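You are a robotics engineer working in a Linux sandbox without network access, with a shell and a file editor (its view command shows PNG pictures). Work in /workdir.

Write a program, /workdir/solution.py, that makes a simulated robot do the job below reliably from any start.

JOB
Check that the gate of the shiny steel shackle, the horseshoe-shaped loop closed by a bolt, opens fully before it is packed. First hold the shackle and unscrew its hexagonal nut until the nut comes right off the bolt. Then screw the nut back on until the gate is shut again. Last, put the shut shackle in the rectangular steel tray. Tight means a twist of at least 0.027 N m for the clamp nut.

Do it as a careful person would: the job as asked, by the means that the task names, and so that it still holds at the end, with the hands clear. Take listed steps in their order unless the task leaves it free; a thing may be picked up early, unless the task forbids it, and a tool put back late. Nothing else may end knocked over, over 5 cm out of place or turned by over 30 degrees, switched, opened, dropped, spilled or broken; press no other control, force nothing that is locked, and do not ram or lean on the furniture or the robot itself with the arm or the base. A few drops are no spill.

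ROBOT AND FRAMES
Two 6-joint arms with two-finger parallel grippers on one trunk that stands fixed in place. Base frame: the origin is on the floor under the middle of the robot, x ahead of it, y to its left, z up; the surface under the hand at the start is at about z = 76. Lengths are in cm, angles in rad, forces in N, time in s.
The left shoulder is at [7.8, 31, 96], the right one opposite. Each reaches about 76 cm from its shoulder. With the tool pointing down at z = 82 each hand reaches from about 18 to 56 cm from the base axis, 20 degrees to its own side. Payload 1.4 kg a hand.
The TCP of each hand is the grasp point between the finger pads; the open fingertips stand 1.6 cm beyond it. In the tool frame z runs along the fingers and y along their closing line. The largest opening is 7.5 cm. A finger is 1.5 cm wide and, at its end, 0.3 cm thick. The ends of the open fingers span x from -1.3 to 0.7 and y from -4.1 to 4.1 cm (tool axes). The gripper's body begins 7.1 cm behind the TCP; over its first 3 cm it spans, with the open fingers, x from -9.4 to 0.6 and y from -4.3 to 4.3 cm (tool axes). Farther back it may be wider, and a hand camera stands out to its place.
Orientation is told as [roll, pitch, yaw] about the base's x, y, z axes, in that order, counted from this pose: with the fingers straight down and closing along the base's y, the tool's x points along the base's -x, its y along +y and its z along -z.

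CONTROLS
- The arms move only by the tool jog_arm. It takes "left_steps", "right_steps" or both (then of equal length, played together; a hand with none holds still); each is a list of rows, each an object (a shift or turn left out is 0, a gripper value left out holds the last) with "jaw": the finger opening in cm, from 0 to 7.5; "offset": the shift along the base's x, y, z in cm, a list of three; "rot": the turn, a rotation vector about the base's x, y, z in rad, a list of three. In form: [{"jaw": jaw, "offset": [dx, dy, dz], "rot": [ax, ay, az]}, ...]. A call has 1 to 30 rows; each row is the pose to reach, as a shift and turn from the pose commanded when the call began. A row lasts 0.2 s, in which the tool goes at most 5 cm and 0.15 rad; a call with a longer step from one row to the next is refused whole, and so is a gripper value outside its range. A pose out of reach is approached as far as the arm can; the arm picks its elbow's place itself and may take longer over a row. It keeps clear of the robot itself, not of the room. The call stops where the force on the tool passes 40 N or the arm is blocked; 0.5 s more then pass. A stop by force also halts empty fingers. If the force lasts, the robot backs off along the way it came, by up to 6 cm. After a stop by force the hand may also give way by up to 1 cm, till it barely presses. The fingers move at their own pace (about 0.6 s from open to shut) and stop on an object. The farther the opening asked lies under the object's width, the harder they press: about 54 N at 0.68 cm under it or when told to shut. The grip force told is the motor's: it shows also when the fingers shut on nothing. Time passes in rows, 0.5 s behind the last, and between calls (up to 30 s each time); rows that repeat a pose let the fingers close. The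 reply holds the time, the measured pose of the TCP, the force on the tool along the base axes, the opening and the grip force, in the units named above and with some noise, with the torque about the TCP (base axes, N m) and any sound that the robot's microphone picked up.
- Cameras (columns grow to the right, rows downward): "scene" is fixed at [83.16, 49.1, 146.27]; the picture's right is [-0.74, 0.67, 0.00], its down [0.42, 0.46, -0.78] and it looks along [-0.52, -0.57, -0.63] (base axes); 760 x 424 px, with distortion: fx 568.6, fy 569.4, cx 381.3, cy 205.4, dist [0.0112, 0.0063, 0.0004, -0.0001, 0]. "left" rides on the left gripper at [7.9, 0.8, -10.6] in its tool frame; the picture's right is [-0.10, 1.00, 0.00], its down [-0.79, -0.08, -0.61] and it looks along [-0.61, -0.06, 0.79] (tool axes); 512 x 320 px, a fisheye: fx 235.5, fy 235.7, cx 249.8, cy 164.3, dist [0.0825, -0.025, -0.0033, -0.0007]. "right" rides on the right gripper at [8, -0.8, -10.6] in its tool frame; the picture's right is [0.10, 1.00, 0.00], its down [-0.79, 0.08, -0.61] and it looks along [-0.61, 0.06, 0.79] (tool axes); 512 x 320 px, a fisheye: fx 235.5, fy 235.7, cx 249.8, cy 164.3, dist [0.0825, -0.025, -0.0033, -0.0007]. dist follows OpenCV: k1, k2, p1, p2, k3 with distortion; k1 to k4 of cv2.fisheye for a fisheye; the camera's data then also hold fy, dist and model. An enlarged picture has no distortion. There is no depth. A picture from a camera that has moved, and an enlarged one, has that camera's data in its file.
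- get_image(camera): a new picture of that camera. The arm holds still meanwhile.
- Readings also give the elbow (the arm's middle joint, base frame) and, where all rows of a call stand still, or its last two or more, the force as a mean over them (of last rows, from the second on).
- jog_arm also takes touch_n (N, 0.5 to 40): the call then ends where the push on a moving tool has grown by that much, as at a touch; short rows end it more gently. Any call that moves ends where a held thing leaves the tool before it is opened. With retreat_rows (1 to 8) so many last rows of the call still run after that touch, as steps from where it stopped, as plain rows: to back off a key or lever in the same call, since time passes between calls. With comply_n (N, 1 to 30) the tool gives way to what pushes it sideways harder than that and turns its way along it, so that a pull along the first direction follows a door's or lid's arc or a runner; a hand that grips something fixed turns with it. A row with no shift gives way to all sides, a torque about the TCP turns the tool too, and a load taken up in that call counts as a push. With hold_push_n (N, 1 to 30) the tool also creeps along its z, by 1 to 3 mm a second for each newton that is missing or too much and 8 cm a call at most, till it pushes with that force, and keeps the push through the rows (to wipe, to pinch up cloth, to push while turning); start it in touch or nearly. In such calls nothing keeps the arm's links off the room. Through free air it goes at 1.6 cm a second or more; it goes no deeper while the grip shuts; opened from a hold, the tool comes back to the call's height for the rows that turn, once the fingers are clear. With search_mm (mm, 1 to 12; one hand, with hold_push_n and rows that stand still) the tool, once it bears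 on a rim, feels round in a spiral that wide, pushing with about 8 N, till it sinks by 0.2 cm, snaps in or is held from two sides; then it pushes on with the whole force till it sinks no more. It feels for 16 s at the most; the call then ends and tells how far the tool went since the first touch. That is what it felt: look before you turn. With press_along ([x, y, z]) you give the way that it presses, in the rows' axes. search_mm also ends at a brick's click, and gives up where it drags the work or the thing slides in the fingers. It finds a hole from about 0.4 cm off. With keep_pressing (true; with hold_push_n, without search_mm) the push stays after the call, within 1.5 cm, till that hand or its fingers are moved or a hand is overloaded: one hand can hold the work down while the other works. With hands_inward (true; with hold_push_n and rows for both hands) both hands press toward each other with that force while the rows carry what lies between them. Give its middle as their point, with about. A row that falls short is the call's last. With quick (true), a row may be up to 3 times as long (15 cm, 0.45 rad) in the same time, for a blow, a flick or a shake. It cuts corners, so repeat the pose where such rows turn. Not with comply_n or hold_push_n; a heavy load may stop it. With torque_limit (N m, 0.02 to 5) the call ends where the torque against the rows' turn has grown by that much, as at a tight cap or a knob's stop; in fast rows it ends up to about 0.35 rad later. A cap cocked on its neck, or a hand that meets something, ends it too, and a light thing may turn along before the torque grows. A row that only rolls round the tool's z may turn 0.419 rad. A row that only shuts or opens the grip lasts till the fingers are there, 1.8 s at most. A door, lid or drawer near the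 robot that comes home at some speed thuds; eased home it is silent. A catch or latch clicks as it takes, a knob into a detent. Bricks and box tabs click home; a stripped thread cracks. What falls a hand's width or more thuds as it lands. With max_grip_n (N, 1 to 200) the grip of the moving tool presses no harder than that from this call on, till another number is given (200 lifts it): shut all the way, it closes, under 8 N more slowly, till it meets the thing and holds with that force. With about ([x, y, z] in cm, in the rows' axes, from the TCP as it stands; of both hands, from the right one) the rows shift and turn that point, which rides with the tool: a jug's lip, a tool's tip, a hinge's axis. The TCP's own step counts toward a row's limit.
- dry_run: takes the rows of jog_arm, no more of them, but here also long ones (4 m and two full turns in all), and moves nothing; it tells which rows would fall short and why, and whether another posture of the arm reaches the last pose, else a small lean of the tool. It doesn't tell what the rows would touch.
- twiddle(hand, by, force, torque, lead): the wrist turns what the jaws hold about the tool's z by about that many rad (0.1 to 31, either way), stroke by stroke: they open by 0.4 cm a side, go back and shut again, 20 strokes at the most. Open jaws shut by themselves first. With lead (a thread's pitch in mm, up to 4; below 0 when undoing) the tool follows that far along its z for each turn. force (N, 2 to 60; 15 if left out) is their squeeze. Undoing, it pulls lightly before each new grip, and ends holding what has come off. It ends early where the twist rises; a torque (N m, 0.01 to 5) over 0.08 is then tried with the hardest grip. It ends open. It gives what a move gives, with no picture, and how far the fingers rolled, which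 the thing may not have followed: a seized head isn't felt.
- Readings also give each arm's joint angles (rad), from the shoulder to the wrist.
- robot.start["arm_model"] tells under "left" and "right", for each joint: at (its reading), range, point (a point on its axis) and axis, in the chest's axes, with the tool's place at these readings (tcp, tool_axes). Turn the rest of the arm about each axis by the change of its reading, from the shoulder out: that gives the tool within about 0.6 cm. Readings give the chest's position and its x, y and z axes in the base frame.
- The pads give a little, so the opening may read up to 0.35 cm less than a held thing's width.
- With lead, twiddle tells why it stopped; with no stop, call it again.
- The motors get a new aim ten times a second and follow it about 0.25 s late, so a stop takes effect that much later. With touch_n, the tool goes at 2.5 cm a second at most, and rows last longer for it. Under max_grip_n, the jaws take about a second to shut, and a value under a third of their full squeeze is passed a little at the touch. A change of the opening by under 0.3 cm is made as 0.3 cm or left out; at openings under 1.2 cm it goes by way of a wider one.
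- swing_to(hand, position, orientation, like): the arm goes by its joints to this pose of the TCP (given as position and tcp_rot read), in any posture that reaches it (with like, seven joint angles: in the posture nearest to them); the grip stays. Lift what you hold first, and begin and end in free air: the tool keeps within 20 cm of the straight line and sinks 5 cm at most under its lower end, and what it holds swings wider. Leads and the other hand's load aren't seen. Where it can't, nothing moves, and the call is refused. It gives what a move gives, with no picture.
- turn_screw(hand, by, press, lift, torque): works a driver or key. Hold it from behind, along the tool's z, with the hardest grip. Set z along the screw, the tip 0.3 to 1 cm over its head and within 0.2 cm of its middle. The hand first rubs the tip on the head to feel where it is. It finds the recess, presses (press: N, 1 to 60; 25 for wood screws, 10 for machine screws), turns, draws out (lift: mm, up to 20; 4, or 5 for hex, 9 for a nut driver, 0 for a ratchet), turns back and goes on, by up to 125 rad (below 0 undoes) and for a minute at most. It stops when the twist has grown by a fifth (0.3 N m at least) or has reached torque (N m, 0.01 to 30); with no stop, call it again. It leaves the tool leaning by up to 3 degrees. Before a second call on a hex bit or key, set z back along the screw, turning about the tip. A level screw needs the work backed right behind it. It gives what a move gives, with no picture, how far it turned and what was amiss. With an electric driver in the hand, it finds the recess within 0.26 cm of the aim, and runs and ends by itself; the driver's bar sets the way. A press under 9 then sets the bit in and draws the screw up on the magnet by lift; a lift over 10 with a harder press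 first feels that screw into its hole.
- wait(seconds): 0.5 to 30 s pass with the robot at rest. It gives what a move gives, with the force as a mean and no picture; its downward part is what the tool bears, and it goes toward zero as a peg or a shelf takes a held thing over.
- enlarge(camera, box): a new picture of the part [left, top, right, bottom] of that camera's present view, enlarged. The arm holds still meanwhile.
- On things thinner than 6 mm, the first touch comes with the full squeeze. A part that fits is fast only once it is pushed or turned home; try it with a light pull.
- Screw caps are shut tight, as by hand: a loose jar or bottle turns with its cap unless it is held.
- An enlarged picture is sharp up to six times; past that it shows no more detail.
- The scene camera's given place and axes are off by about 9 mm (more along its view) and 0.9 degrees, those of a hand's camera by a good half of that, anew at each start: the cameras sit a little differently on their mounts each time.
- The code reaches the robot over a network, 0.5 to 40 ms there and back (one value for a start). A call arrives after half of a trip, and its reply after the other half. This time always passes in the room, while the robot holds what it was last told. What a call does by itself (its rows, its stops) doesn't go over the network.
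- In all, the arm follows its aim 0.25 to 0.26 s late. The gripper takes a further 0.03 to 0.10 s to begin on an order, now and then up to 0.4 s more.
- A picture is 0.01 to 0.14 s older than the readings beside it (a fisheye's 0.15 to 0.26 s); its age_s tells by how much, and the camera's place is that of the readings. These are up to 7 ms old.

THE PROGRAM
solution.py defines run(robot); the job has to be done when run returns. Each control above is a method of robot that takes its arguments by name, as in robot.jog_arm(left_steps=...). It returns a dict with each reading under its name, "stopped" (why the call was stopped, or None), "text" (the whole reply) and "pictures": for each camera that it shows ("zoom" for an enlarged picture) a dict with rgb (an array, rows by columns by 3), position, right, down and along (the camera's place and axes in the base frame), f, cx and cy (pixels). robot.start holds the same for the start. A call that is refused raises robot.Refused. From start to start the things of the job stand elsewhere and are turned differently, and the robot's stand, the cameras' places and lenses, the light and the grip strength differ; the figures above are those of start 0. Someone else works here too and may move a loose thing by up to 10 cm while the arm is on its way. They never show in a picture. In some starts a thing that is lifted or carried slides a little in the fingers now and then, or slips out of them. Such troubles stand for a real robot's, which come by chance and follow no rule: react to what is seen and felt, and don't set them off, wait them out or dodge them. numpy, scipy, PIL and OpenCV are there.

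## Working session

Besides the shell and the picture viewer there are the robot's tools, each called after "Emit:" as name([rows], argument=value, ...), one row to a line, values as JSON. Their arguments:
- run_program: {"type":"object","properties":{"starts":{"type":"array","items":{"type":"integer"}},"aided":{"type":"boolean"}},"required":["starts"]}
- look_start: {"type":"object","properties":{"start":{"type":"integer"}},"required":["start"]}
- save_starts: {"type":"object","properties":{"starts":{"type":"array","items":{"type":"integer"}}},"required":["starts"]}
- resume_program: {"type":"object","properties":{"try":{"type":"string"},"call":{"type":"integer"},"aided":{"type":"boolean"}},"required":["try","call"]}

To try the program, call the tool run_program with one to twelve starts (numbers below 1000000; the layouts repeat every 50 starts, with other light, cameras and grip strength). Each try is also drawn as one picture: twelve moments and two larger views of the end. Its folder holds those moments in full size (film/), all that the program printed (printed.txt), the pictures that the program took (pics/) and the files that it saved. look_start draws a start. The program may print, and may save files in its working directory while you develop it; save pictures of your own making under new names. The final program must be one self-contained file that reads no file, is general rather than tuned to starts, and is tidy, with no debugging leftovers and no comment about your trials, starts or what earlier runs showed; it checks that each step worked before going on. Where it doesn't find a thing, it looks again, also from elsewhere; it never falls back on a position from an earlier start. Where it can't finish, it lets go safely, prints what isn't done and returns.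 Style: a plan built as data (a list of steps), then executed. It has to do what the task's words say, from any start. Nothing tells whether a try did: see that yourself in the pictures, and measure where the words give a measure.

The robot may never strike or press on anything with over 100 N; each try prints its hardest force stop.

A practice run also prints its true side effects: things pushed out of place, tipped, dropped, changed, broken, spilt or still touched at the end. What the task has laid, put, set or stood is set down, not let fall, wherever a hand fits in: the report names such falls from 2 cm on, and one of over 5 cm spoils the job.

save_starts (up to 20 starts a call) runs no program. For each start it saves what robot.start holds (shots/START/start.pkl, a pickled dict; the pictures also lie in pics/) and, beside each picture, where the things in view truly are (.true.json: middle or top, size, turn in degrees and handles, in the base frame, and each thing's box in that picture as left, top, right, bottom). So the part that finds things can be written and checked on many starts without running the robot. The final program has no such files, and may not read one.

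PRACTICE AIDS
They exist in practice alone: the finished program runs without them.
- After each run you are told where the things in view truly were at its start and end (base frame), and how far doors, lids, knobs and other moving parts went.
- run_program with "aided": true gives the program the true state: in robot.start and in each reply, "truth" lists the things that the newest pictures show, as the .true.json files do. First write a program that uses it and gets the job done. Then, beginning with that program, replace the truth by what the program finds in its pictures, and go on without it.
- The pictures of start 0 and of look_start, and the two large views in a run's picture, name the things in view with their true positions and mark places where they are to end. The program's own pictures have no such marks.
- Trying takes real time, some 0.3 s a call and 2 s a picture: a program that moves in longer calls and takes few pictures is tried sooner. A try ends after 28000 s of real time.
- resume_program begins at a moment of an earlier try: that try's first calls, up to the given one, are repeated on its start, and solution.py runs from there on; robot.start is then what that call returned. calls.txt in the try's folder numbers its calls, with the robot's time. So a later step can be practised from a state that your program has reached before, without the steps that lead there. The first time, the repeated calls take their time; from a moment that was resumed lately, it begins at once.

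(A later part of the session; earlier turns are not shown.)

```bash
cd /workdir; wc -l src/*.py; cat src/5_job.py
```

```text
   65 src/1_geom.py
  132 src/2_models.py
  237 src/3_vision.py
  188 src/4_robot.py
  541 src/5_job.py
 1163 total
# ----------------------------------------------------------------------------------------------
# The job
# ----------------------------------------------------------------------------------------------

SURE = .5                    # a fit with this score needs no second look
LIKELY = .38                 # one with a lower score is not believed
CLEAR_HEIGHT = BENCH + 12    # a hand, with the shackle in it, passes over the tray
LEANS = (.55, .65, .75, .85)  # a hand that leans back sees the bolt; the more, the farther it reaches
RING_WIDTHS = (4.8, 6.3)     # openings that tell what is held
NUT_WIDTHS = (1.25, 1.9)
FULL_GRIP, NUT_GRIP = 200, 30
WIDE_OPEN, ROUND_NUT = 7.5, 2.7
SEAT_TORQUE = .08            # N m, three times what counts as tight
CAMERA_RADIUS = 2.3
PARKED = (33, 38, 0)         # x, y and heading for the left hand; mirrored for the right
LOOKOUTS = [(36, 15, 0), (40, 22, -.7), (28, 16, -.9), (40, 30, .4)]

Bearing = namedtuple('Bearing', 'aside y roll')


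def high_pose(arm, x, y, turn):
    return shifted(x, arm.sign * y, BENCH + 24) @ turned(z=arm.sign * turn) @ FINGERS_DOWN


def ring_grasp(lean):
    """The tool's pose across the ring, in the frame of an upright shackle."""
    return shifted(4.75, 0, .75) @ turned(y=-lean) @ FINGERS_DOWN


def upright(shackle):
    """The shackle's frame with z upward, whichever way round it lies."""
    return shackle if shackle[2, 2] > 0 else shackle @ OVERTURNED


def inside_by(tray, points):
    """How far each point is within the tray's walls, seen from above."""
    return (TRAY_SIZE[:2] / 2 - np.abs(apply(inv(tray), points)[..., :2])).min(-1)


def slid_to_height(T, eye, z):
    """T, shifted along the line of sight to the height z."""
    ray = T[:3, 3] - eye
    return pose(ray * (z - T[2, 3]) / ray[2]) @ T


def find_shackle_near(camera, guess, shape=SHACKLE, pivots=(0,), well_known=False, either_way=False):
    """The shackle's pose in a hand's camera; looks the wider the less it finds."""
    tilts = np.vstack([np.zeros(3), np.eye(3), -np.eye(3)])
    levels = [(.07, 50, tilts[:1], (0,), 2), (.2, 110, .08 * tilts, pivots, 4),
              (.45, 170, .15 * np.mgrid[-1:2, -1:2, -1:2].reshape(3, -1).T, (0,), 6)]
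    fits = []
    for margin, reach, turns, swings, keep in levels[0 if well_known else 1:]:
        guesses = [guess @ pose(turn=turn) for turn in turns]
        guesses += [guess @ shifted(RING_MIDDLE) @ turned(y=a) @ shifted(-RING_MIDDLE) for a in swings if a]
        picture = camera.close_up(guess, shape.corners, margin)
        fits.append(search(picture, shape, guesses, reach, keep))
        if either_way:
            fits.append(search(picture, shape, [fits[-1].pose @ OVERTURNED], 10, 1))
        if best_of(fits).score > SURE:
            break
    if best_of(fits).score < LIKELY:
        raise Setback(f'the {camera.name} camera does not show the shackle where it should be')
    return best_of(fits).pose


class Job:
    """The steps of the job, and what is known between them.

    The two arms' readings disagree by a centimetre or more, so each hand goes by its own camera."""

    def __init__(self, robot):
        link = Link(robot)
        self.arms = self.holder, self.turner = Arm(link, 'left'), Arm(link, 'right')
        self.scene = Camera(link, 'scene')
        self.facts = set()
        self.tray = None         # the tray's pose
        self.lying = None        # the shackle's pose while no hand holds it
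        self.free_spot = None    # where it lay at first: clear bench to work over
        self.held = None         # the shackle in the holder's tool frame
        self.seen = None         # the shackle by the turner's readings
        self.between = None      # from the holder's readings to the turner's
        self.nut_y = NUT_SEATED  # the nut's place along the bolt
        self.nut_in_hand = None  # the nut's middle in the turner's tool frame, while it is off

    # Looking ----------------------------------------------------------------------------------

    def look_round(self, spot, name):
        """What spot(camera) finds; the free hands are moved about till some camera shows it."""
        free = [arm for arm in self.arms if arm is not self.holder or 'held' not in self.facts]
        found = spot(self.scene)
        for lookout, arm in product(LOOKOUTS, free):
            if found is None:
                self.stand_off(arm, lookout)
                found = spot(arm.camera)
                self.stand_off(arm, PARKED)
            if found is None:
                found = spot(self.scene)
        if found is None:
            raise Setback(f'no camera shows the {name}')
        return found

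    def spot_tray(self, camera):
        picture = camera.overview()
        guesses = [place.pose for place in sweep_bench(picture, TRAY, np.eye(4), .35, np.arange(60) * np.pi / 60, 8)]
        guesses += [] if self.tray is None else [self.tray]
        tilt, reaches = (.08, (20, 14, 10, 8, 6, 4, 3, 2, 2)) if camera.arm else (.02, (10, 8, 6, 4, 3, 2, 2))
        fit = best_of(fit_shape([picture], TRAY, guess, (3, 3, 1.5, tilt, tilt, .1), reaches) for guess in guesses)
        return slid_to_height(fit.pose, picture.camera[:3, 3], BENCH) if fit.score > SURE + .05 else None

    @staticmethod
    def spot_shackle(camera):
        tilt = .1 if camera.arm else .03
        for place in sweep_bench(camera.overview(), SHACKLE, LYING, .2, np.arange(48) * np.pi / 24, 4):
            picture = camera.close_up(place.pose @ LYING, SHACKLE.corners, .35)
            fit = best_of(search(picture, SHACKLE, [place.pose @ LYING @ way], 50, 2, (2, 2, 2, tilt, tilt, .2))
                          for way in (np.eye(4), OVERTURNED))
            if fit.score > SURE:
                return slid_to_height(fit.pose, picture.camera[:3, 3], BENCH + LYING[2, 3])
        return None

    def check_hold(self):
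        """Makes sure that the shackle is still held, and sees how it sits in the fingers."""
        self.feel_shackle()
        tool = self.holder.tool
        self.held = inv(tool) @ find_shackle_near(self.holder.camera, tool @ self.held, well_known=True,
                                                  pivots=np.arange(-12, 6) * .12)

    def feel_shackle(self):
        if not self.holder.holds(RING_WIDTHS):
            raise Setback('the shackle is not between the fingers')

    def sight(self, well_known=True):
        """Sees where the shackle is for the turner."""
        self.feel_shackle()
        shape = SHACKLE.behind(apply(inv(self.held), gripper_screen(self.holder.opening)))
        told = self.holder.tool @ self.held
        self.seen = find_shackle_near(self.turner.camera, self.between @ told, shape, well_known=well_known)
        self.between = self.seen @ inv(told)

    def nut_pictures(self, y, arms):
        """Close-ups of the place y on the bolt's axis, in the shackle's frame."""
        screens = [SHACKLE.triangles, apply(inv(self.seen) @ self.turner.tool, gripper_screen(self.turner.opening, .02))]
        pictures = []
        for arm in arms:
            shackle = self.seen if arm is self.turner else arm.tool @ self.held
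            picture = arm.camera.close_up(shackle @ shifted(y=y), NUT.corners, 1.2)
            pictures.append(Picture(picture.data, inv(shackle) @ picture.camera, screens))
        return pictures

    def read_nut(self, within=.3):
        """Sees where the nut is on the bolt, and returns how it is turned."""
        self.check_hold()
        for arm in (self.holder, self.turner):
            if arm is self.turner:
                self.sight()
            pictures = self.nut_pictures(self.nut_y, [arm])
            fit = scan_nut(pictures, shifted(y=self.nut_y), np.outer(np.arange(-within, within, .01), (0, 1, 0)))
            fit = fit_shape(pictures, NUT, fit.pose, (.01, .1, .01, .003, .2, .003), (5, 4, 3))
            if fit.score > .3:
                self.nut_y = fit.pose[1, 3]
                return parts_of(fit.pose)[4]
        raise Setback('the nut does not show on the bolt')

    def read_loose_nut(self):
        """Sees, with both hands' cameras, where the nut sits in the turner's fingers."""
        self.feel_nut()
        self.check_hold()
        self.sight()
        hand = inv(self.seen) @ self.turner.tool
        guess = hand @ pose(self.nut_in_hand, (np.pi / 2, 0, 0))
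        pictures = self.nut_pictures(guess[1, 3], self.arms)
        fit = scan_nut(pictures, guess, np.mgrid[-.45:.46:.05, -.45:.46:.05, -.15:.16:.05].reshape(3, -1).T)
        fit = fit_shape(pictures, NUT, fit.pose, (.3, .3, .3, .05, .1, .05), (8, 6, 4, 3, 3))
        if fit.score < .35:
            raise Setback('the nut does not show between the fingers')
        self.nut_in_hand = apply(inv(hand), fit.pose[:3, 3])

    def feel_nut(self):
        if not self.turner.holds(NUT_WIDTHS):
            raise Setback('the nut is not between the fingers')

    # Moving about the bolt ----------------------------------------------------------------------

    @staticmethod
    def stand_off(arm, place):
        arm.rise(CLEAR_HEIGHT)
        arm.move(arm.chain.within_reach(high_pose(arm, *place)), 3)

    @property
    def stroke(self):
        """The lowest and the highest roll that the turner's wrist has room for."""
        return (-1, 2.14) if self.turner.side == 'right' else (-1.8, 1.34)

    @property
    def showing_roll(self):
        """The roll at which the holder's camera sees in between the turner's fingers."""
        return .7 * self.turner.sign

    @property
    def tip(self):
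        """The point of the turner that is steered: the loose nut if it holds that, else its grasp point."""
        return np.eye(4) if self.nut_in_hand is None else pose(self.nut_in_hand)

    def on_bolt(self, y, roll, lean=0., sunk=0.):
        """The turner's pose along the bolt with its tip at y; at no roll its camera is underneath.

        sunk shifts the tip toward the camera's side, and lean tilts the wrist the other way."""
        axis = self.seen[:3, 1]
        down = unit(axis * axis[2] - [0, 0, 1])
        T = pose(apply(self.seen, (0, y, 0)), np.column_stack([down, np.cross(axis, down), axis]))
        return T @ turned(z=roll) @ shifted(sunk) @ turned(y=lean) @ inv(self.tip)

    def off_from(self, target):
        return inv(target @ self.tip) @ self.turner.tool @ self.tip

    def bearing(self):
        """Where the turner is, in the terms of on_bolt: how far off the axis, y and roll."""
        at = self.off_from(self.on_bolt(0, 0))
        return Bearing(norm(at[:2, 3]), at[2, 3], heading(at[:, 0]))

    def centre(self, within, *place):
        """Brings the turner to a place of on_bolt, looking after every move."""
        for attempt in range(10):
            self.turner.settle(self.on_bolt(*place), .6)
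            self.sight()
            if norm(self.off_from(self.on_bolt(*place))[:3, 3] * [1, 1, .6]) < within * (1 + .1 * attempt):
                return
        raise Setback('the hand does not come to rest in line with the bolt')

    def roll(self, y, first, last, pitch=0., step=.11, **options):
        """Rolls the turner about the bolt; tells whether a torque limit ended that."""
        rolls = np.linspace(first, last, int(abs(last - first) / step) + 2)[1:]
        return self.turner.follow([self.on_bolt(y + pitch * (a - first) / (2 * np.pi), a) for a in rolls], **options)

    def grip_nut(self, roll):
        """Takes a new grip on the nut, with the fingertips clear of the shackle's ear."""
        if self.turner.opening < ROUND_NUT - .3:
            self.feel_shackle()
            self.turner.open(ROUND_NUT)
        y = min(NUT_SEATED - 1.25, self.nut_y - .7)
        self.centre(.18, y, roll)
        self.read_nut()
        self.turner.grip(NUT_GRIP)
        self.feel_nut()
        return self.bearing().y

    def turn_nut(self, first, last, **options):
        """One stroke from a new grip; tells whether a torque limit ended it."""
        stopped = self.roll(self.grip_nut(first), first, last, PITCH, touching=True, **options)
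        self.nut_y += PITCH * (self.bearing().roll - first) / (2 * np.pi)
        return stopped

    def nut_comes_along(self, y):
        """Pulls lightly at the gripped nut, from y. If the thread holds, the other hand follows."""
        def gap():
            return (self.holder.tool - self.turner.tool)[:3, 3] @ self.seen[:3, 1]
        before, roll = gap(), self.bearing().roll
        self.turner.move(self.on_bolt(y - 1.1, roll), .3, touching=True)
        if gap() - before > .7:
            return True
        self.turner.move(self.on_bolt(y, roll), .3, touching=True)
        return False

    # The steps ----------------------------------------------------------------------------------

    def find_tray(self):
        self.tray = self.look_round(self.spot_tray, 'tray')

    def find_shackle(self):
        self.lying = self.look_round(self.spot_shackle, 'shackle')

    def calibrate(self):
        for arm in self.arms:
            for lookout in LOOKOUTS:
                self.stand_off(arm, lookout)
                pictures, openings = [], []
                for opening in (4, WIDE_OPEN):
                    arm.open(opening)
                    picture = arm.camera.close_up(arm.tool, [(0, -5.8, 0), (0, 5.8, 0)], 0)
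                    pictures.append(Picture(picture.data, arm.camera.mount))
                    openings.append(arm.opening)
                fit = fit_mount(pictures, openings)
                if fit.score > SURE + .1:
                    arm.camera.mount = fit.pose
                    break
            else:
                raise Setback(f'the {arm.side} camera does not show its own fingers')
            self.stand_off(arm, PARKED)

    def grasp(self):
        """The holder's pose across the ring of the lying shackle, leaning no more than it must."""
        grasps = [upright(self.lying) @ ring_grasp(lean) for lean in LEANS]
        return next(filter(self.holder.chain.reaches, grasps), grasps[-1])

    def take_hold(self):
        """Picks the shackle up by its ring, with the hand on the side of the bolt's head."""
        self.holder, self.turner = self.arms if self.lying[2, 2] > 0 else self.arms[::-1]
        arm = self.holder
        arm.move(arm.chain.within_reach(shifted(z=3) @ self.grasp() @ shifted(z=-10)), 3)
        self.lying = find_shackle_near(arm.camera, self.lying, either_way=True)
        by_scene = self.spot_shackle(self.scene)
        for back in (6, 3, 1.2, 0, 0, 0, 0, 0):
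            arm.settle(self.grasp() @ shifted(z=-back), 1.5 if back > 2 else .6)
            was, self.lying = self.lying, find_shackle_near(arm.camera, self.lying, well_known=True)
            if norm(apply(self.lying, SHACKLE.corners) - apply(was, SHACKLE.corners), axis=1).max() > 1.5:
                raise Setback('the shackle has been moved')
            if norm((self.grasp() - arm.tool)[:3, 3]) < .28:
                break
        else:
            raise Setback('the hand does not come to rest round the ring')
        self.held = inv(arm.tool) @ self.lying
        if by_scene is not None and norm(error := (self.lying - by_scene)[:2, 3]) < 6:
            self.scene.mount = shifted(*error) @ self.scene.mount
        if self.free_spot is None:
            self.free_spot = self.lying[:3, 3]
        arm.grip(FULL_GRIP)
        self.feel_shackle()
        self.facts.add('held')
        arm.rise(CLEAR_HEIGHT)
        self.check_hold()

    def bring_hands_together(self):
        """Holds the shackle low over the bench, the nut tilted up toward the turner, which comes to it."""
        holder, turner = self.holder, self.turner
        x, y, _ = self.free_spot
        y -= max(x - 52, 0) * np.tan(heading(self.free_spot - turner.chain.shoulder))
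        spot = np.array([np.clip(x, 48, 52), holder.sign * np.clip(holder.sign * y, 2, 13), BENCH + 11])
        turn = (sum(heading(spot - arm.chain.shoulder) for arm in self.arms) - holder.sign * np.pi / 2) / 2
        tool = turned(z=turn) @ turned(x=-.6 * holder.sign) @ ring_grasp(.65)
        self.facts.discard('hands apart')
        self.check_hold()
        holder.settle(pose(spot - (tool @ self.held)[:3, 3]) @ tool)
        self.check_hold()
        self.seen, self.between = holder.tool @ self.held, np.eye(4)
        if self.nut_in_hand is None:
            turner.open(ROUND_NUT)
        if self.bearing().aside > 3:
            turner.move(self.on_bolt(-16, .5), 3)
        for y in (-10, -7):
            turner.move(self.on_bolt(y, .5))
            self.sight(well_known=False)
        self.centre(.3, -5.8, .5)

    def unscrew(self):
        low, high = self.stroke
        for _ in range(20):
            self.turn_nut(high, low)
            y = self.bearing().y
            if self.nut_y < NUT_AT_THREAD + .1 and self.nut_comes_along(y):
                self.feel_nut()
                self.nut_in_hand = np.array([0, 0, self.nut_y - y])
                return
        raise Setback('the nut does not come off the thread')

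    def take_nut_off(self):
        """Draws the nut well clear of the bolt and sees that it is."""
        self.turner.move(self.on_bolt(NUT_AT_TIP - 2.5, self.bearing().roll), .4, touching=True)
        self.turner.move(self.on_bolt(NUT_AT_TIP - 2, self.showing_roll))
        self.read_loose_nut()
        if self.bearing().y > NUT_AT_TIP - 1:
            raise Setback('the nut is not clear of the bolt')

    def slip_nut_on(self, roll, push):
        """Tries once to get the nut over the end of the bolt, and tells whether it went.

        The nut has less play than the arms. So it is offered aslant, till the bolt's edge dips into
        its hole, drawn sideways against that edge, which centres it, and only then straightened."""
        lean, hook = .25, .4
        self.sight()
        self.turner.settle(self.on_bolt(NUT_AT_TIP - 1, roll), .6)
        self.read_loose_nut()
        self.centre(.18, NUT_AT_TIP - .5, roll, lean, -hook)
        for place in ((push - .25, roll, lean, -hook), (push - .25, roll, lean, hook), (push, roll, 0, hook), (push, roll)):
            self.turner.move(self.on_bolt(*place), .12, .02, touching=True)
        self.sight()
        if self.bearing().aside < .25 and self.bearing().y < NUT_AT_THREAD - .1:
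            self.turner.move(self.on_bolt(push, roll), .12, .02, touching=True)
            self.sight()
        self.feel_nut()
        return self.bearing().y > NUT_AT_THREAD - .2 and self.bearing().aside < .25

    def start_thread(self):
        """Puts the nut on the bolt and turns it, under a light push, till the thread holds."""
        roll, push = self.showing_roll, NUT_AT_THREAD + .4
        for _ in range(8):
            if self.slip_nut_on(roll, push):
                self.roll(push, roll, self.stroke[1], touching=True, torque_limit=.15)
                if not self.nut_comes_along(NUT_AT_THREAD - .2):
                    self.nut_in_hand, self.nut_y = None, NUT_AT_THREAD
                    return
            self.turner.move(self.on_bolt(NUT_AT_TIP - 2.5, self.bearing().roll), .4, touching=True)
        raise Setback('the nut does not take the thread')

    def run_nut_down(self):
        for _ in range(20):
            if self.turn_nut(*self.stroke, torque_limit=SEAT_TORQUE) and self.nut_y > NUT_SEATED - .1:
                return
        raise Setback('the nut does not reach its seat')

    def tighten(self):
        """Twists the nut against its seat and lets go under the twist, so that it isn't turned back."""
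        if not self.turn_nut(-.7, 0, step=.03, torque_limit=SEAT_TORQUE):
            self.facts.discard('nut down')
            raise Setback('the nut still turns freely')
        self.sight()
        _, y, roll = self.bearing()
        self.roll(y, roll, roll + .1, step=.03, touching=True)
        twisted = self.read_nut()
        self.turner.open(ROUND_NUT)
        if abs(np.sin(3 * (self.read_nut() - twisted))) > .35 or self.nut_y < NUT_SEATED - .1:
            raise Setback('the nut did not stay against its seat')

    def part_hands(self):
        self.turner.move(self.turner.tool @ shifted(z=-7), .8, touching=True)
        self.stand_off(self.turner, PARKED)
        self.facts.discard('hands together')

    def resting(self, place, lean):
        """The holder's pose that sets the shackle down on the middle of a level frame, with this lean."""
        tool = turned(y=-lean) @ FINGERS_DOWN
        corners = apply(tool @ self.held, SHACKLE.corners)
        low, high = corners.min(0), corners.max(0)
        return place @ shifted(*-(low + high)[:2] / 2, -low[2]) @ tool

    def place_in_tray(self):
        """The holder's pose that lays the shackle flattest and nearest to the middle of the tray."""
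        arm, choices = self.holder, []
        turn = heading(-apply(inv(self.tray), arm.chain.shoulder))
        for x, y, lean in product(range(-6, 7, 2), range(-4, 5), np.arange(0, .91, .05)):
            tool = self.resting(self.tray @ pose((x, y, TRAY_FLOOR), (0, 0, turn)), lean)
            room = inside_by(self.tray, apply(tool @ self.held, SHACKLE.corners)).min()
            pitch = abs((inv(self.tray) @ tool @ self.held)[2, 0] - LYING[2, 0])
            camera = apply(tool, arm.camera.mount[:3, 3])
            over_wall = abs(inside_by(self.tray, camera)) < CAMERA_RADIUS + 1
            if room > 1.5 and apply(inv(self.tray), camera)[2] > CAMERA_RADIUS + (TRAY_SIZE[2] if over_wall else 1):
                choices.append((15 * pitch - min(room, 4) + .1 * np.hypot(x, y), tool))
        for _, tool in sorted(choices, key=lambda choice: choice[0]):
            if arm.chain.reaches(shifted(z=4) @ tool):
                return tool
        raise Setback('the tray is out of reach')

    def lay_in_tray(self):
        """Carries the shackle over the tray, following that if it has been moved, and sets it down."""
        arm = self.holder
        arm.rise(CLEAR_HEIGHT)
        self.check_hold()
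        for _ in range(5):
            arm.move(arm.chain.within_reach(shifted(z=8) @ self.place_in_tray()))
            self.check_hold()
            was = self.tray
            self.find_tray()
            if norm((self.tray - was)[:2, 3]) < 1.5:
                return self.set_down(self.place_in_tray())
        raise Setback('the tray does not stay in one place')

    def set_down(self, target):
        """Lowers the shackle toward the holder's target till something bears it, and lets go."""
        arm = self.holder
        for height in (5, 2.5):
            arm.settle(shifted(z=height) @ target, 1)
        for height in np.arange(2, -4, -.5):
            self.feel_shackle()
            arm.move(shifted(z=height) @ target, .25, touching=True)
            if arm.tool[2, 3] - target[2, 3] - height > .8:
                break
        else:
            raise Setback('nothing bears the shackle')
        self.lying = arm.tool @ self.held
        arm.open(WIDE_OPEN)
        self.facts.discard('held')
        arm.move(arm.chain.within_reach(shifted(z=10) @ arm.tool @ shifted(z=-4)), .8)

    def confirm(self):
        """Takes the hand away and sees that the shackle lies in the tray."""
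        self.facts.discard('laid down')
        self.lying = find_shackle_near(self.holder.camera, self.lying)
        self.stand_off(self.holder, PARKED)
        self.find_tray()
        if inside_by(self.tray, apply(self.lying, SHACKLE_MIDDLE)) < 2 or abs(self.lying[2, 2]) < .97:
            raise Setback('the shackle does not lie flat within the walls')
        self.facts.add('laid down')

    def take_stock(self):
        """After a setback: parts the hands and drops the facts that no longer hold."""
        holder, turner = self.holder, self.turner
        if not holder.holds(RING_WIDTHS):
            self.facts.discard('held')
        if self.nut_in_hand is not None and not turner.holds(NUT_WIDTHS):
            raise SystemExit
        if 'hands together' in self.facts:
            if self.nut_in_hand is None:
                if 'held' not in self.facts and turner.holds(NUT_WIDTHS):
                    raise SystemExit
                turner.open(ROUND_NUT)
            turner.move(turner.tool @ shifted(z=-7), .6, touching=True)
            self.facts.discard('hands together')
        if 'held' not in self.facts:
            self.facts -= {'shackle found', 'tray found'}
            holder.open(WIDE_OPEN)
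            for arm in (turner, holder):
                self.stand_off(arm, PARKED)


# ----------------------------------------------------------------------------------------------
# The plan
# ----------------------------------------------------------------------------------------------

# A step is due while neither the fact that it gives nor the one that it is needed for holds.
Step = namedtuple('Step', 'name action gives needed_for tries')

PLAN = [
    Step('find the tray', Job.find_tray, 'tray found', 'laid down', 2),
    Step('find the shackle', Job.find_shackle, 'shackle found', 'laid down', 2),
    Step('find how the hand cameras sit', Job.calibrate, 'calibrated', 'laid down', 2),
    Step('take hold of the shackle', Job.take_hold, 'held', 'laid down', 8),
    Step('bring the free hand to the nut', Job.bring_hands_together, 'hands together', 'nut tight', 6),
    Step('unscrew the nut', Job.unscrew, 'nut loose', 'gate opened', 8),
    Step('take the nut right off the bolt', Job.take_nut_off, 'gate opened', 'nut on', 4),
    Step('start the nut on the thread again', Job.start_thread, 'nut on', 'nut down', 6),
    Step('screw the nut down', Job.run_nut_down, 'nut down', 'nut tight', 8),
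    Step('tighten the nut', Job.tighten, 'nut tight', 'laid down', 6),
    Step('take the free hand away', Job.part_hands, 'hands apart', 'laid down', 3),
    Step('lay the shackle in the tray', Job.lay_in_tray, 'laid down', 'packed', 6),
    Step('see that it lies in the tray', Job.confirm, 'packed', 'packed', 3),
]


def run(robot):
    job, setbacks = Job(robot), Counter()
    while due := [step for step in PLAN if not {step.gives, step.needed_for} & job.facts]:
        step = due[0]
        try:
            step.action(job)
            job.facts.add(step.gives)
            print(f'Done: {step.name}.')
        except (Setback, robot.Refused) as trouble:
            print(f'Could not {step.name}: {trouble}.')
            setbacks[step.name] += 1
            if setbacks[step.name] >= min(3, step.tries):
                return
            job.take_stock()
```

```bash
cd /workdir; cat src/1_geom.py src/4_robot.py; cat dev/dbg.py dev/b.sh dev/x7.py dev/x6.py dev/ed.py
```

```text
"""Checks that the gate of a steel shackle opens, shuts it again and lays the shackle in its tray.

One hand holds the shackle by its ring. The other unscrews the nut, takes it right off, sets it
on again and screws it tight. The arms' readings are too coarse for that, so the hands are guided
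by fitting edge models of the shackle and the nut to the pictures of their own cameras.

The steps are listed in PLAN, at the end. Lengths are in cm, angles in rad; poses are 4 x 4 matrices.
"""
from collections import Counter, namedtuple
from copy import copy
from functools import cached_property
from itertools import product

import cv2
import numpy as np
from numpy.linalg import inv, norm
from scipy.spatial.transform import Rotation


class Setback(Exception):
    """A step did not come out as it should; the plan takes stock and tries again."""


# ----------------------------------------------------------------------------------------------
# Poses
# ----------------------------------------------------------------------------------------------

def pose(shift=(0, 0, 0), turn=(0, 0, 0)):
    """The pose with this position and this rotation (a rotation vector or a matrix)."""
    turn = np.asarray(turn, float)
    T = np.eye(4)
    T[:3, :3] = cv2.Rodrigues(turn)[0] if turn.ndim == 1 else Rotation.from_matrix(turn).as_matrix()
    T[:3, 3] = shift
    return T


def shifted(x=0, y=0, z=0):
    return pose((x, y, z))


def turned(x=0, y=0, z=0):
    return pose(turn=(x, y, z))


def parts_of(T):
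    """Position and rotation vector of a pose, as six numbers."""
    return np.r_[T[:3, 3], Rotation.from_matrix(T[:3, :3]).as_rotvec()]


def apply(T, points):
    return np.asarray(points, float) @ T[:3, :3].T + T[:3, 3]


def unit(v):
    return v / (norm(v, axis=-1, keepdims=True) + 1e-12)


def heading(v):
    return np.arctan2(v[1], v[0])


FINGERS_DOWN = turned(y=np.pi)
OVERTURNED = turned(x=np.pi)


# ----------------------------------------------------------------------------------------------
# The robot
# ----------------------------------------------------------------------------------------------

class Link:
    """Passes calls on to the robot and keeps its newest readings."""

    def __init__(self, robot):
        self.robot, self.readings = robot, dict(robot.start)

    def call(self, control, **arguments):
        reply = getattr(self.robot, control)(**arguments)
        self.readings.update(reply)
        return reply


class Camera:
    """The scene camera, or the camera on an arm's hand."""

    def __init__(self, link, name, arm=None):
        self.link, self.name, self.arm = link, name, arm
        self.lens = link.robot.start['pictures'][name]
        told = pose(self.lens['position'], np.column_stack([self.lens[axis] for axis in ('right', 'down', 'along')]))
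        self.mount = inv(arm.tool) @ told if arm else told

    def placed(self, data):
        if not self.arm:
            return Picture(data, self.mount)
        return Picture(data, self.arm.tool @ self.mount, [apply(self.arm.tool, gripper_screen(self.arm.opening))])

    def overview(self):
        """The whole view. It has no screens, so that nothing is found behind the fingers."""
        picture = self.placed(self.link.call('get_image', camera=self.name)['pictures'][self.name])
        return Picture(picture.data, picture.camera)

    def close_up(self, T, points, margin):
        """An enlarged picture of these points of the frame T, with a margin (a share of their span)."""
        whole = self.placed(self.lens)
        pixels = whole.project(T, points)
        low, high = pixels.min(0), pixels.max(0)
        half = np.clip((high - low).max() * (.5 + margin), 20, whole.size[1] / 2)
        middle = np.clip((low + high) / 2, half, whole.size - half)
        box = [round(v) for v in (*(middle - half), *(middle + half))]
        return self.placed(self.link.call('enlarge', camera=self.name, box=box)['pictures']['zoom'])


class Chain:
    """The kinematics of one arm."""

    JOINTS = [0, 1, 3, 4, 5, 6]

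    def __init__(self, start, side):
        model, chest = start['arm_model'][side], np.array(start['chest position'])
        self.rest, self.limits, points, axes = (np.array(model[k])[self.JOINTS] for k in ('at', 'range', 'point', 'axis'))
        self.points, self.axes = points + chest, unit(axes)
        self.tool = pose(model['tcp'] + chest, np.transpose(model['tool_axes']))
        self.shoulder = self.points[0]

    def forward(self, angles):
        """The tool's pose and its Jacobian."""
        T, points, axes = np.eye(4), [], []
        for point, axis, angle in zip(self.points, self.axes, angles - self.rest):
            points.append(apply(T, point))
            axes.append(T[:3, :3] @ axis)
            T = T @ pose(point, axis * angle) @ pose(-point)
        T = T @ self.tool
        return T, np.hstack([np.cross(axes, T[:3, 3] - points), axes]).T

    def solve(self, T, angles=None):
        """Joint angles for the pose T, near the given ones, and by how much they miss it."""
        if angles is None:
            angles = np.array([heading(T[:3, 3] - self.shoulder) * self.axes[0, 2], .6, 1.4, .5, 1.57, 0])
        weights = np.array([1, 1, 1, 20, 20, 20])
        for _ in range(60):
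            at, jacobian = self.forward(angles)
            miss = weights * np.r_[T[:3, 3] - at[:3, 3], cv2.Rodrigues(T[:3, :3] @ at[:3, :3].T)[0].ravel()]
            if norm(miss) < .005:
                break
            jacobian = weights[:, None] * jacobian
            change = np.linalg.solve(jacobian.T @ jacobian + .5 * np.eye(6), jacobian.T @ miss)
            angles = np.clip(angles + change * .4 / max(np.abs(change).max(), .4), *self.limits.T)
        return angles, norm(miss)

    def outward(self, T, distance):
        """The pose T, shifted level and straight away from the shoulder."""
        return pose(distance * unit((T[:3, 3] - self.shoulder) * [1, 1, 0])) @ T

    def reaches(self, T):
        """Whether the pose can be taken with some reach to spare."""
        return self.solve(self.outward(T, 1.2))[1] < .05

    def within_reach(self, T):
        """The pose T, drawn toward the shoulder as far as needed."""
        return next(filter(self.reaches, (self.outward(T, -distance) for distance in range(16))), T)


class Arm:
    """An arm whose commands allow for the sag and the friction of its soft joints."""

    FRICTION = np.array([.0034, .011, .005, .005, .0055, .0048])  # how far each joint trails its command

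    def __init__(self, link, side):
        self.link, self.side, self.sign = link, side, 1 if side == 'left' else -1
        self.chain = Chain(link.robot.start, side)
        self.camera = Camera(link, side, self)
        self.sag, self.command = np.zeros(6), self.angles

    def reading(self, name):
        return self.link.readings[f'{self.side}_{name}']

    @property
    def tool(self):
        return pose(self.reading('position'), Rotation.from_euler('xyz', self.reading('tcp_rot')).as_matrix()) @ FINGERS_DOWN

    @property
    def opening(self):
        return self.reading('grip_width')

    @property
    def angles(self):
        return self.chain.solve(self.tool, np.array(self.reading('joint angles'))[Chain.JOINTS])[0]

    def holds(self, widths):
        return widths[0] < self.opening < widths[1]

    def jog(self, rows, **options):
        return self.link.call('jog_arm', **{f'{self.side}_steps': rows}, **options)

    def open(self, opening):
        self.jog([dict(jaw=opening)] * 2)

    def grip(self, force):
        self.jog([dict(jaw=0)] * 2, max_grip_n=force)

    def follow(self, poses, touching=False, **options):
        """Goes through the poses, a row each. Tells whether a torque limit ended the move.

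        The sag is learnt from every move that isn't touching anything."""
        angles, before, aims = self.angles, self.chain.forward(self.command)[0], []
        lead = np.clip(self.command - angles - self.sag, -self.FRICTION, self.FRICTION)
        for T in poses:
            last, angles = angles, self.chain.solve(T, angles)[0]
            if not aims or norm(angles - last) > 1e-5:
                lead = self.FRICTION * np.tanh((angles - last) / .0015)
            aim = self.chain.forward(angles + self.sag + lead)[0]
            aims.append(np.r_[(aim - before)[:3, 3], parts_of(aim @ inv(before))[3:]])
        if norm(aims[0][3:]) > .1:
            aims.insert(0, aims[0] / 2)
        reply = self.jog([dict(offset=aim[:3].tolist(), rot=aim[3:].tolist()) for aim in aims], **options)
        stopped, fell_short = reply['stopped'], 'out of reach' in reply['text']
        if stopped or fell_short:
            self.command = self.angles + self.sag
        else:
            self.command = angles + self.sag + lead
            self.sag += 0 if touching else .6 * np.clip(angles - self.angles, -.02, .02)
        if stopped and 'torque' not in stopped:
            raise Setback(f'the {self.side} arm was {stopped}')
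        if fell_short and np.abs(angles - self.angles).max() > .15:
            raise Setback(f'the {self.side} arm fell short of its aim')
        return bool(stopped)

    def move(self, T, step=2., turn_step=.12, touching=False):
        """Goes to T in a straight line, turning the way that the joints allow, and comes to rest."""
        start, first = self.tool[:3, 3], self.angles
        last, miss = self.chain.solve(T, first if norm(parts_of(inv(T) @ self.tool)[3:]) < .5 else None)
        if miss > .5:
            raise Setback(f'the {self.side} arm cannot reach {T[:3, 3].round()}')
        swing = max(norm(self.chain.forward(angles)[1][3:] @ (last - first)) for angles in np.linspace(first, last, 4))
        count = int(max(norm(T[:3, 3] - start) / step, swing / turn_step, np.abs(last - first).max() / .12)) + 1
        poses = [pose(start + t * (T[:3, 3] - start), self.chain.forward(first + t * (last - first))[0][:3, :3])
                 for t in np.arange(1, count + 1) / count]
        poses += poses[-1:] * (count > 1)
        for k in range(0, len(poses), 29):
            self.follow(poses[k:k + 29], touching)

    def settle(self, T, step=2.):
        """Goes to T and corrects till the readings agree with it."""
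        for attempt in range(4):
            miss = parts_of(inv(T) @ self.tool)
            if norm(miss[:3]) < .08 + .04 * attempt and norm(miss[3:]) < .02:
                break
            self.move(T, step)

    def rise(self, height):
        if self.tool[2, 3] < height - 1:
            self.move(self.chain.within_reach(shifted(z=height - self.tool[2, 3]) @ self.tool), 1.2)




# ---- dev only ----
import pickle, time, traceback, functools
np.set_printoptions(precision=3, suppress=True, linewidth=170)
LOG = []; JOB = [None]; NCALL = [0]; TRUTH = {}
def _clock(): return JOB[0].scene.link.readings['clock'] if JOB[0] and hasattr(JOB[0], 'scene') else 0
_print = print; _LOGF = [None]
def say(*a):
    if not _LOGF[0]: _LOGF[0] = open('log.txt', 'w')
    _print(f'[{NCALL[0]} {_clock()}]', *a, file=_LOGF[0], flush=True)
def print(*a):
    say(*a)
    if not str(a[0]).startswith('Done'): _print(f'[{NCALL[0]}]', *a)
def _pack(p): return dict(data={k: (cv2.imencode('.png', v)[1] if k == 'rgb' else v) for k, v in p.data.items()}, camera=p.camera, screens=[s.astype('f4') for s in p.screens])
_call = Link.call
def call(self, control, **a):
    r = _call(self, control, **a); NCALL[0] += 1
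    ex = [l for l in r['text'].split('\n') if l and not l.startswith(('left_', 'right_', 'chest', 'clock', 'right joints allow', 'left joints allow'))]
    if control == 'jog_arm' and ex: say('   >>', ex)
    return r
Link.call = call
def _wrap(name, after):
    f = globals()[name]
    def g(*a, **k):
        r = f(*a, **k); after(r, *a, **k); return r
    globals()[name] = g
def _who(): return '/'.join(f.name for f in traceback.extract_stack() if hasattr(Job, f.name) and f.name[0] != '_')
def _log(kind, pics, shape, fit, guess):
    LOG.append(dict(kind=kind, who=_who(), call=NCALL[0], pics=[_pack(p) for p in pics], fit=tuple(fit), guess=guess, P=[p.outline(shape, fit.pose)[0].astype('f4') for p in pics]))
def _s(r, picture, shape, guesses, reach, *a, **k):
    _log('shackle', [picture], shape, r, guesses[0]); say(f'  #{len(LOG) - 1}', _who(), reach, f'{r.score:.2f}', 'd', parts_of(inv(guesses[0]) @ r.pose))
_wrap('search', _s)
def _f(r, pictures, shape, T, *a):
    if shape is NUT: _log('nut', pictures, shape, r, T); say(f'  #{len(LOG) - 1} NUT {r.score:.2f}', parts_of(r.pose))
    if shape is TRAY:
        if LOG and LOG[-1]['kind'] == 'tray' and LOG[-1]['call'] == NCALL[0]:
            if LOG[-1]['fit'][0] > r.score: return
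            LOG.pop()
        _log('tray', pictures, shape, r, T)
_wrap('fit_shape', _f)
_wrap('fit_mount', lambda r, p, o: say(f'  MOUNT {r.score:.2f}', parts_of(inv(p[0].camera) @ r.pose)))
def _m(name, after):
    f = getattr(Job, name)
    @functools.wraps(f)
    def g(self, *a, **k):
        r = f(self, *a, **k); after(self, r, *a, **k); return r
    setattr(Job, name, g)
def _held(j): return parts_of(ring_grasp(.55) @ j.held @ (np.eye(4) if j.holder.side == 'left' else OVERTURNED) @ shifted(RING_MIDDLE)) - [RING_MIDDLE, 0, 0, 0, 0, 0]
_m('spot_tray', lambda j, r, c: say(f'  #{len(LOG) - 1} TRAY {c.name} {LOG[-1]["fit"][0]:.2f}', r if r is None else parts_of(r)))
_m('sight', lambda j, r, *a, **k: say('     bearing', np.array(j.bearing())))
_m('check_hold', lambda j, r: say('  HELD', _held(j), j.holder.opening, j.holder.reading('grasp_force')))
_m('read_loose_nut', lambda j, r: say('  INHAND', j.nut_in_hand))
_m('turn_nut', lambda j, r, *a, **k: say('TURNED', r, round(j.nut_y, 3), j.turner.opening, j.holder.opening))
_m('nut_comes_along', lambda j, r, *a: say('PULL', r))
_init = Job.__init__
def init(self, robot): JOB[0] = self; _init(self, robot)
Job.__init__ = init
def _state(tag):
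    j = JOB[0]
    pickle.dump(dict(job={k: v for k, v in vars(j).items() if k not in ('arms', 'holder', 'turner', 'scene')}, holder=j.holder.side, scene=j.scene.mount, arms=[(a.sag, a.command, a.camera.mount) for a in j.arms], start=START[0]), open(f'state_{NCALL[0]}.pkl', 'wb'))
def _step(s):
    def act(j): _state(s.name); say('STEP', s.name); return s.action(j)
    return s._replace(action=act)
PLAN = [_step(s) for s in PLAN]
START = [None]; RESUME = None; _run = run
def run(robot):
    START[0] = {k: v for k, v in robot.start.items() if k != 'truth'}; t0 = time.time()
    if RESUME:
        st = pickle.load(open(f'/workdir/runs/{RESUME[0]}/state_{RESUME[1]}.pkl', 'rb')); now = robot.start; START[0] = st['start']; NCALL[0] = RESUME[1]
        class Proxy:
            start = st['start']
            def __getattr__(s, k): return getattr(real, k)
        real, robot = robot, Proxy()
        def init2(self, r):
            init(self, r); vars(self).update(st['job']); self.scene.link.readings.update(now); self.scene.mount = st.get('scene', self.scene.mount)
            self.holder, self.turner = self.arms if st['holder'] == 'left' else self.arms[::-1]
            for a, v in zip(self.arms, st['arms']): a.sag, a.command, a.camera.mount = v
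            self.scene.link.call('wait', seconds=.5)
        Job.__init__ = init2
    try: _run(robot)
    except SystemExit: pass
    finally:
        pickle.dump(LOG, open('log.pkl', 'wb')); print('real', round(time.time() - t0), 'cpu', round(time.process_time()))
_m('slip_nut_on', lambda j, r, *a: say('SLIPON', r, j.off_from(j.on_bolt(0, j.showing_roll))[:3, 3]))
#!/bin/bash
# b.sh [extra dev files]: dev build
cd /workdir/dev; cat ../src/[1-9]_*.py dbg.py "$@" > ../solution.py; python3 -m py_compile ../solution.py
PLAN = [s for s in PLAN if s.gives not in ('nut loose', 'gate opened', 'nut on', 'nut down')]
PLAN = [s._replace(action=lambda j: None) if s.gives == 'nut tight' else s for s in PLAN]
RESUME = ('028_start7', 289)
def exp(self):
    t = self.turner
    def rep(tag):
        t.jog([dict()] * 8); m = np.array(t.reading('moment')) @ t.tool[:3, 2]
        say('M', tag, f'{m:.3f} lag {(t.command - t.angles)[5]:.3f} roll {self.bearing().roll:.3f} open {t.opening} phase {self.read_nut():.3f}')
    def twist(d):
        t.jog([dict(rot=(t.tool[:3, 2] * d * k / 2).tolist()) for k in (1, 2)]); t.command = t.command + [0, 0, 0, 0, 0, d * np.sign(t.chain.forward(t.command)[1][3:, 5] @ t.tool[:3, 2])]
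    self.grip_nut(-.7); rep('grip')
    for d in [.02] * 10 + [-.02] * 16 + [-.05] * 5 + [.03] * 18: twist(d); rep(d)
    raise SystemExit
PLAN = [PLAN[0]._replace(action=exp, gives='x', needed_for='x')]
def sub(p, old, new):
    s=open(p).read(); assert s.count(old)==1,(p,old,s.count(old)); open(p,'w').write(s.replace(old,new))
def between(p,a,b,new):
    s=open(p).read(); i=s.index(a); j=s.index(b,i) if b else len(s); open(p,'w').write(s[:i]+new+s[j:])
G,M,V,R,J=('/workdir/src/'+f for f in ('1_geom.py','2_models.py','3_vision.py','4_robot.py','5_job.py'))
D='/workdir/dev/dbg.py'
```

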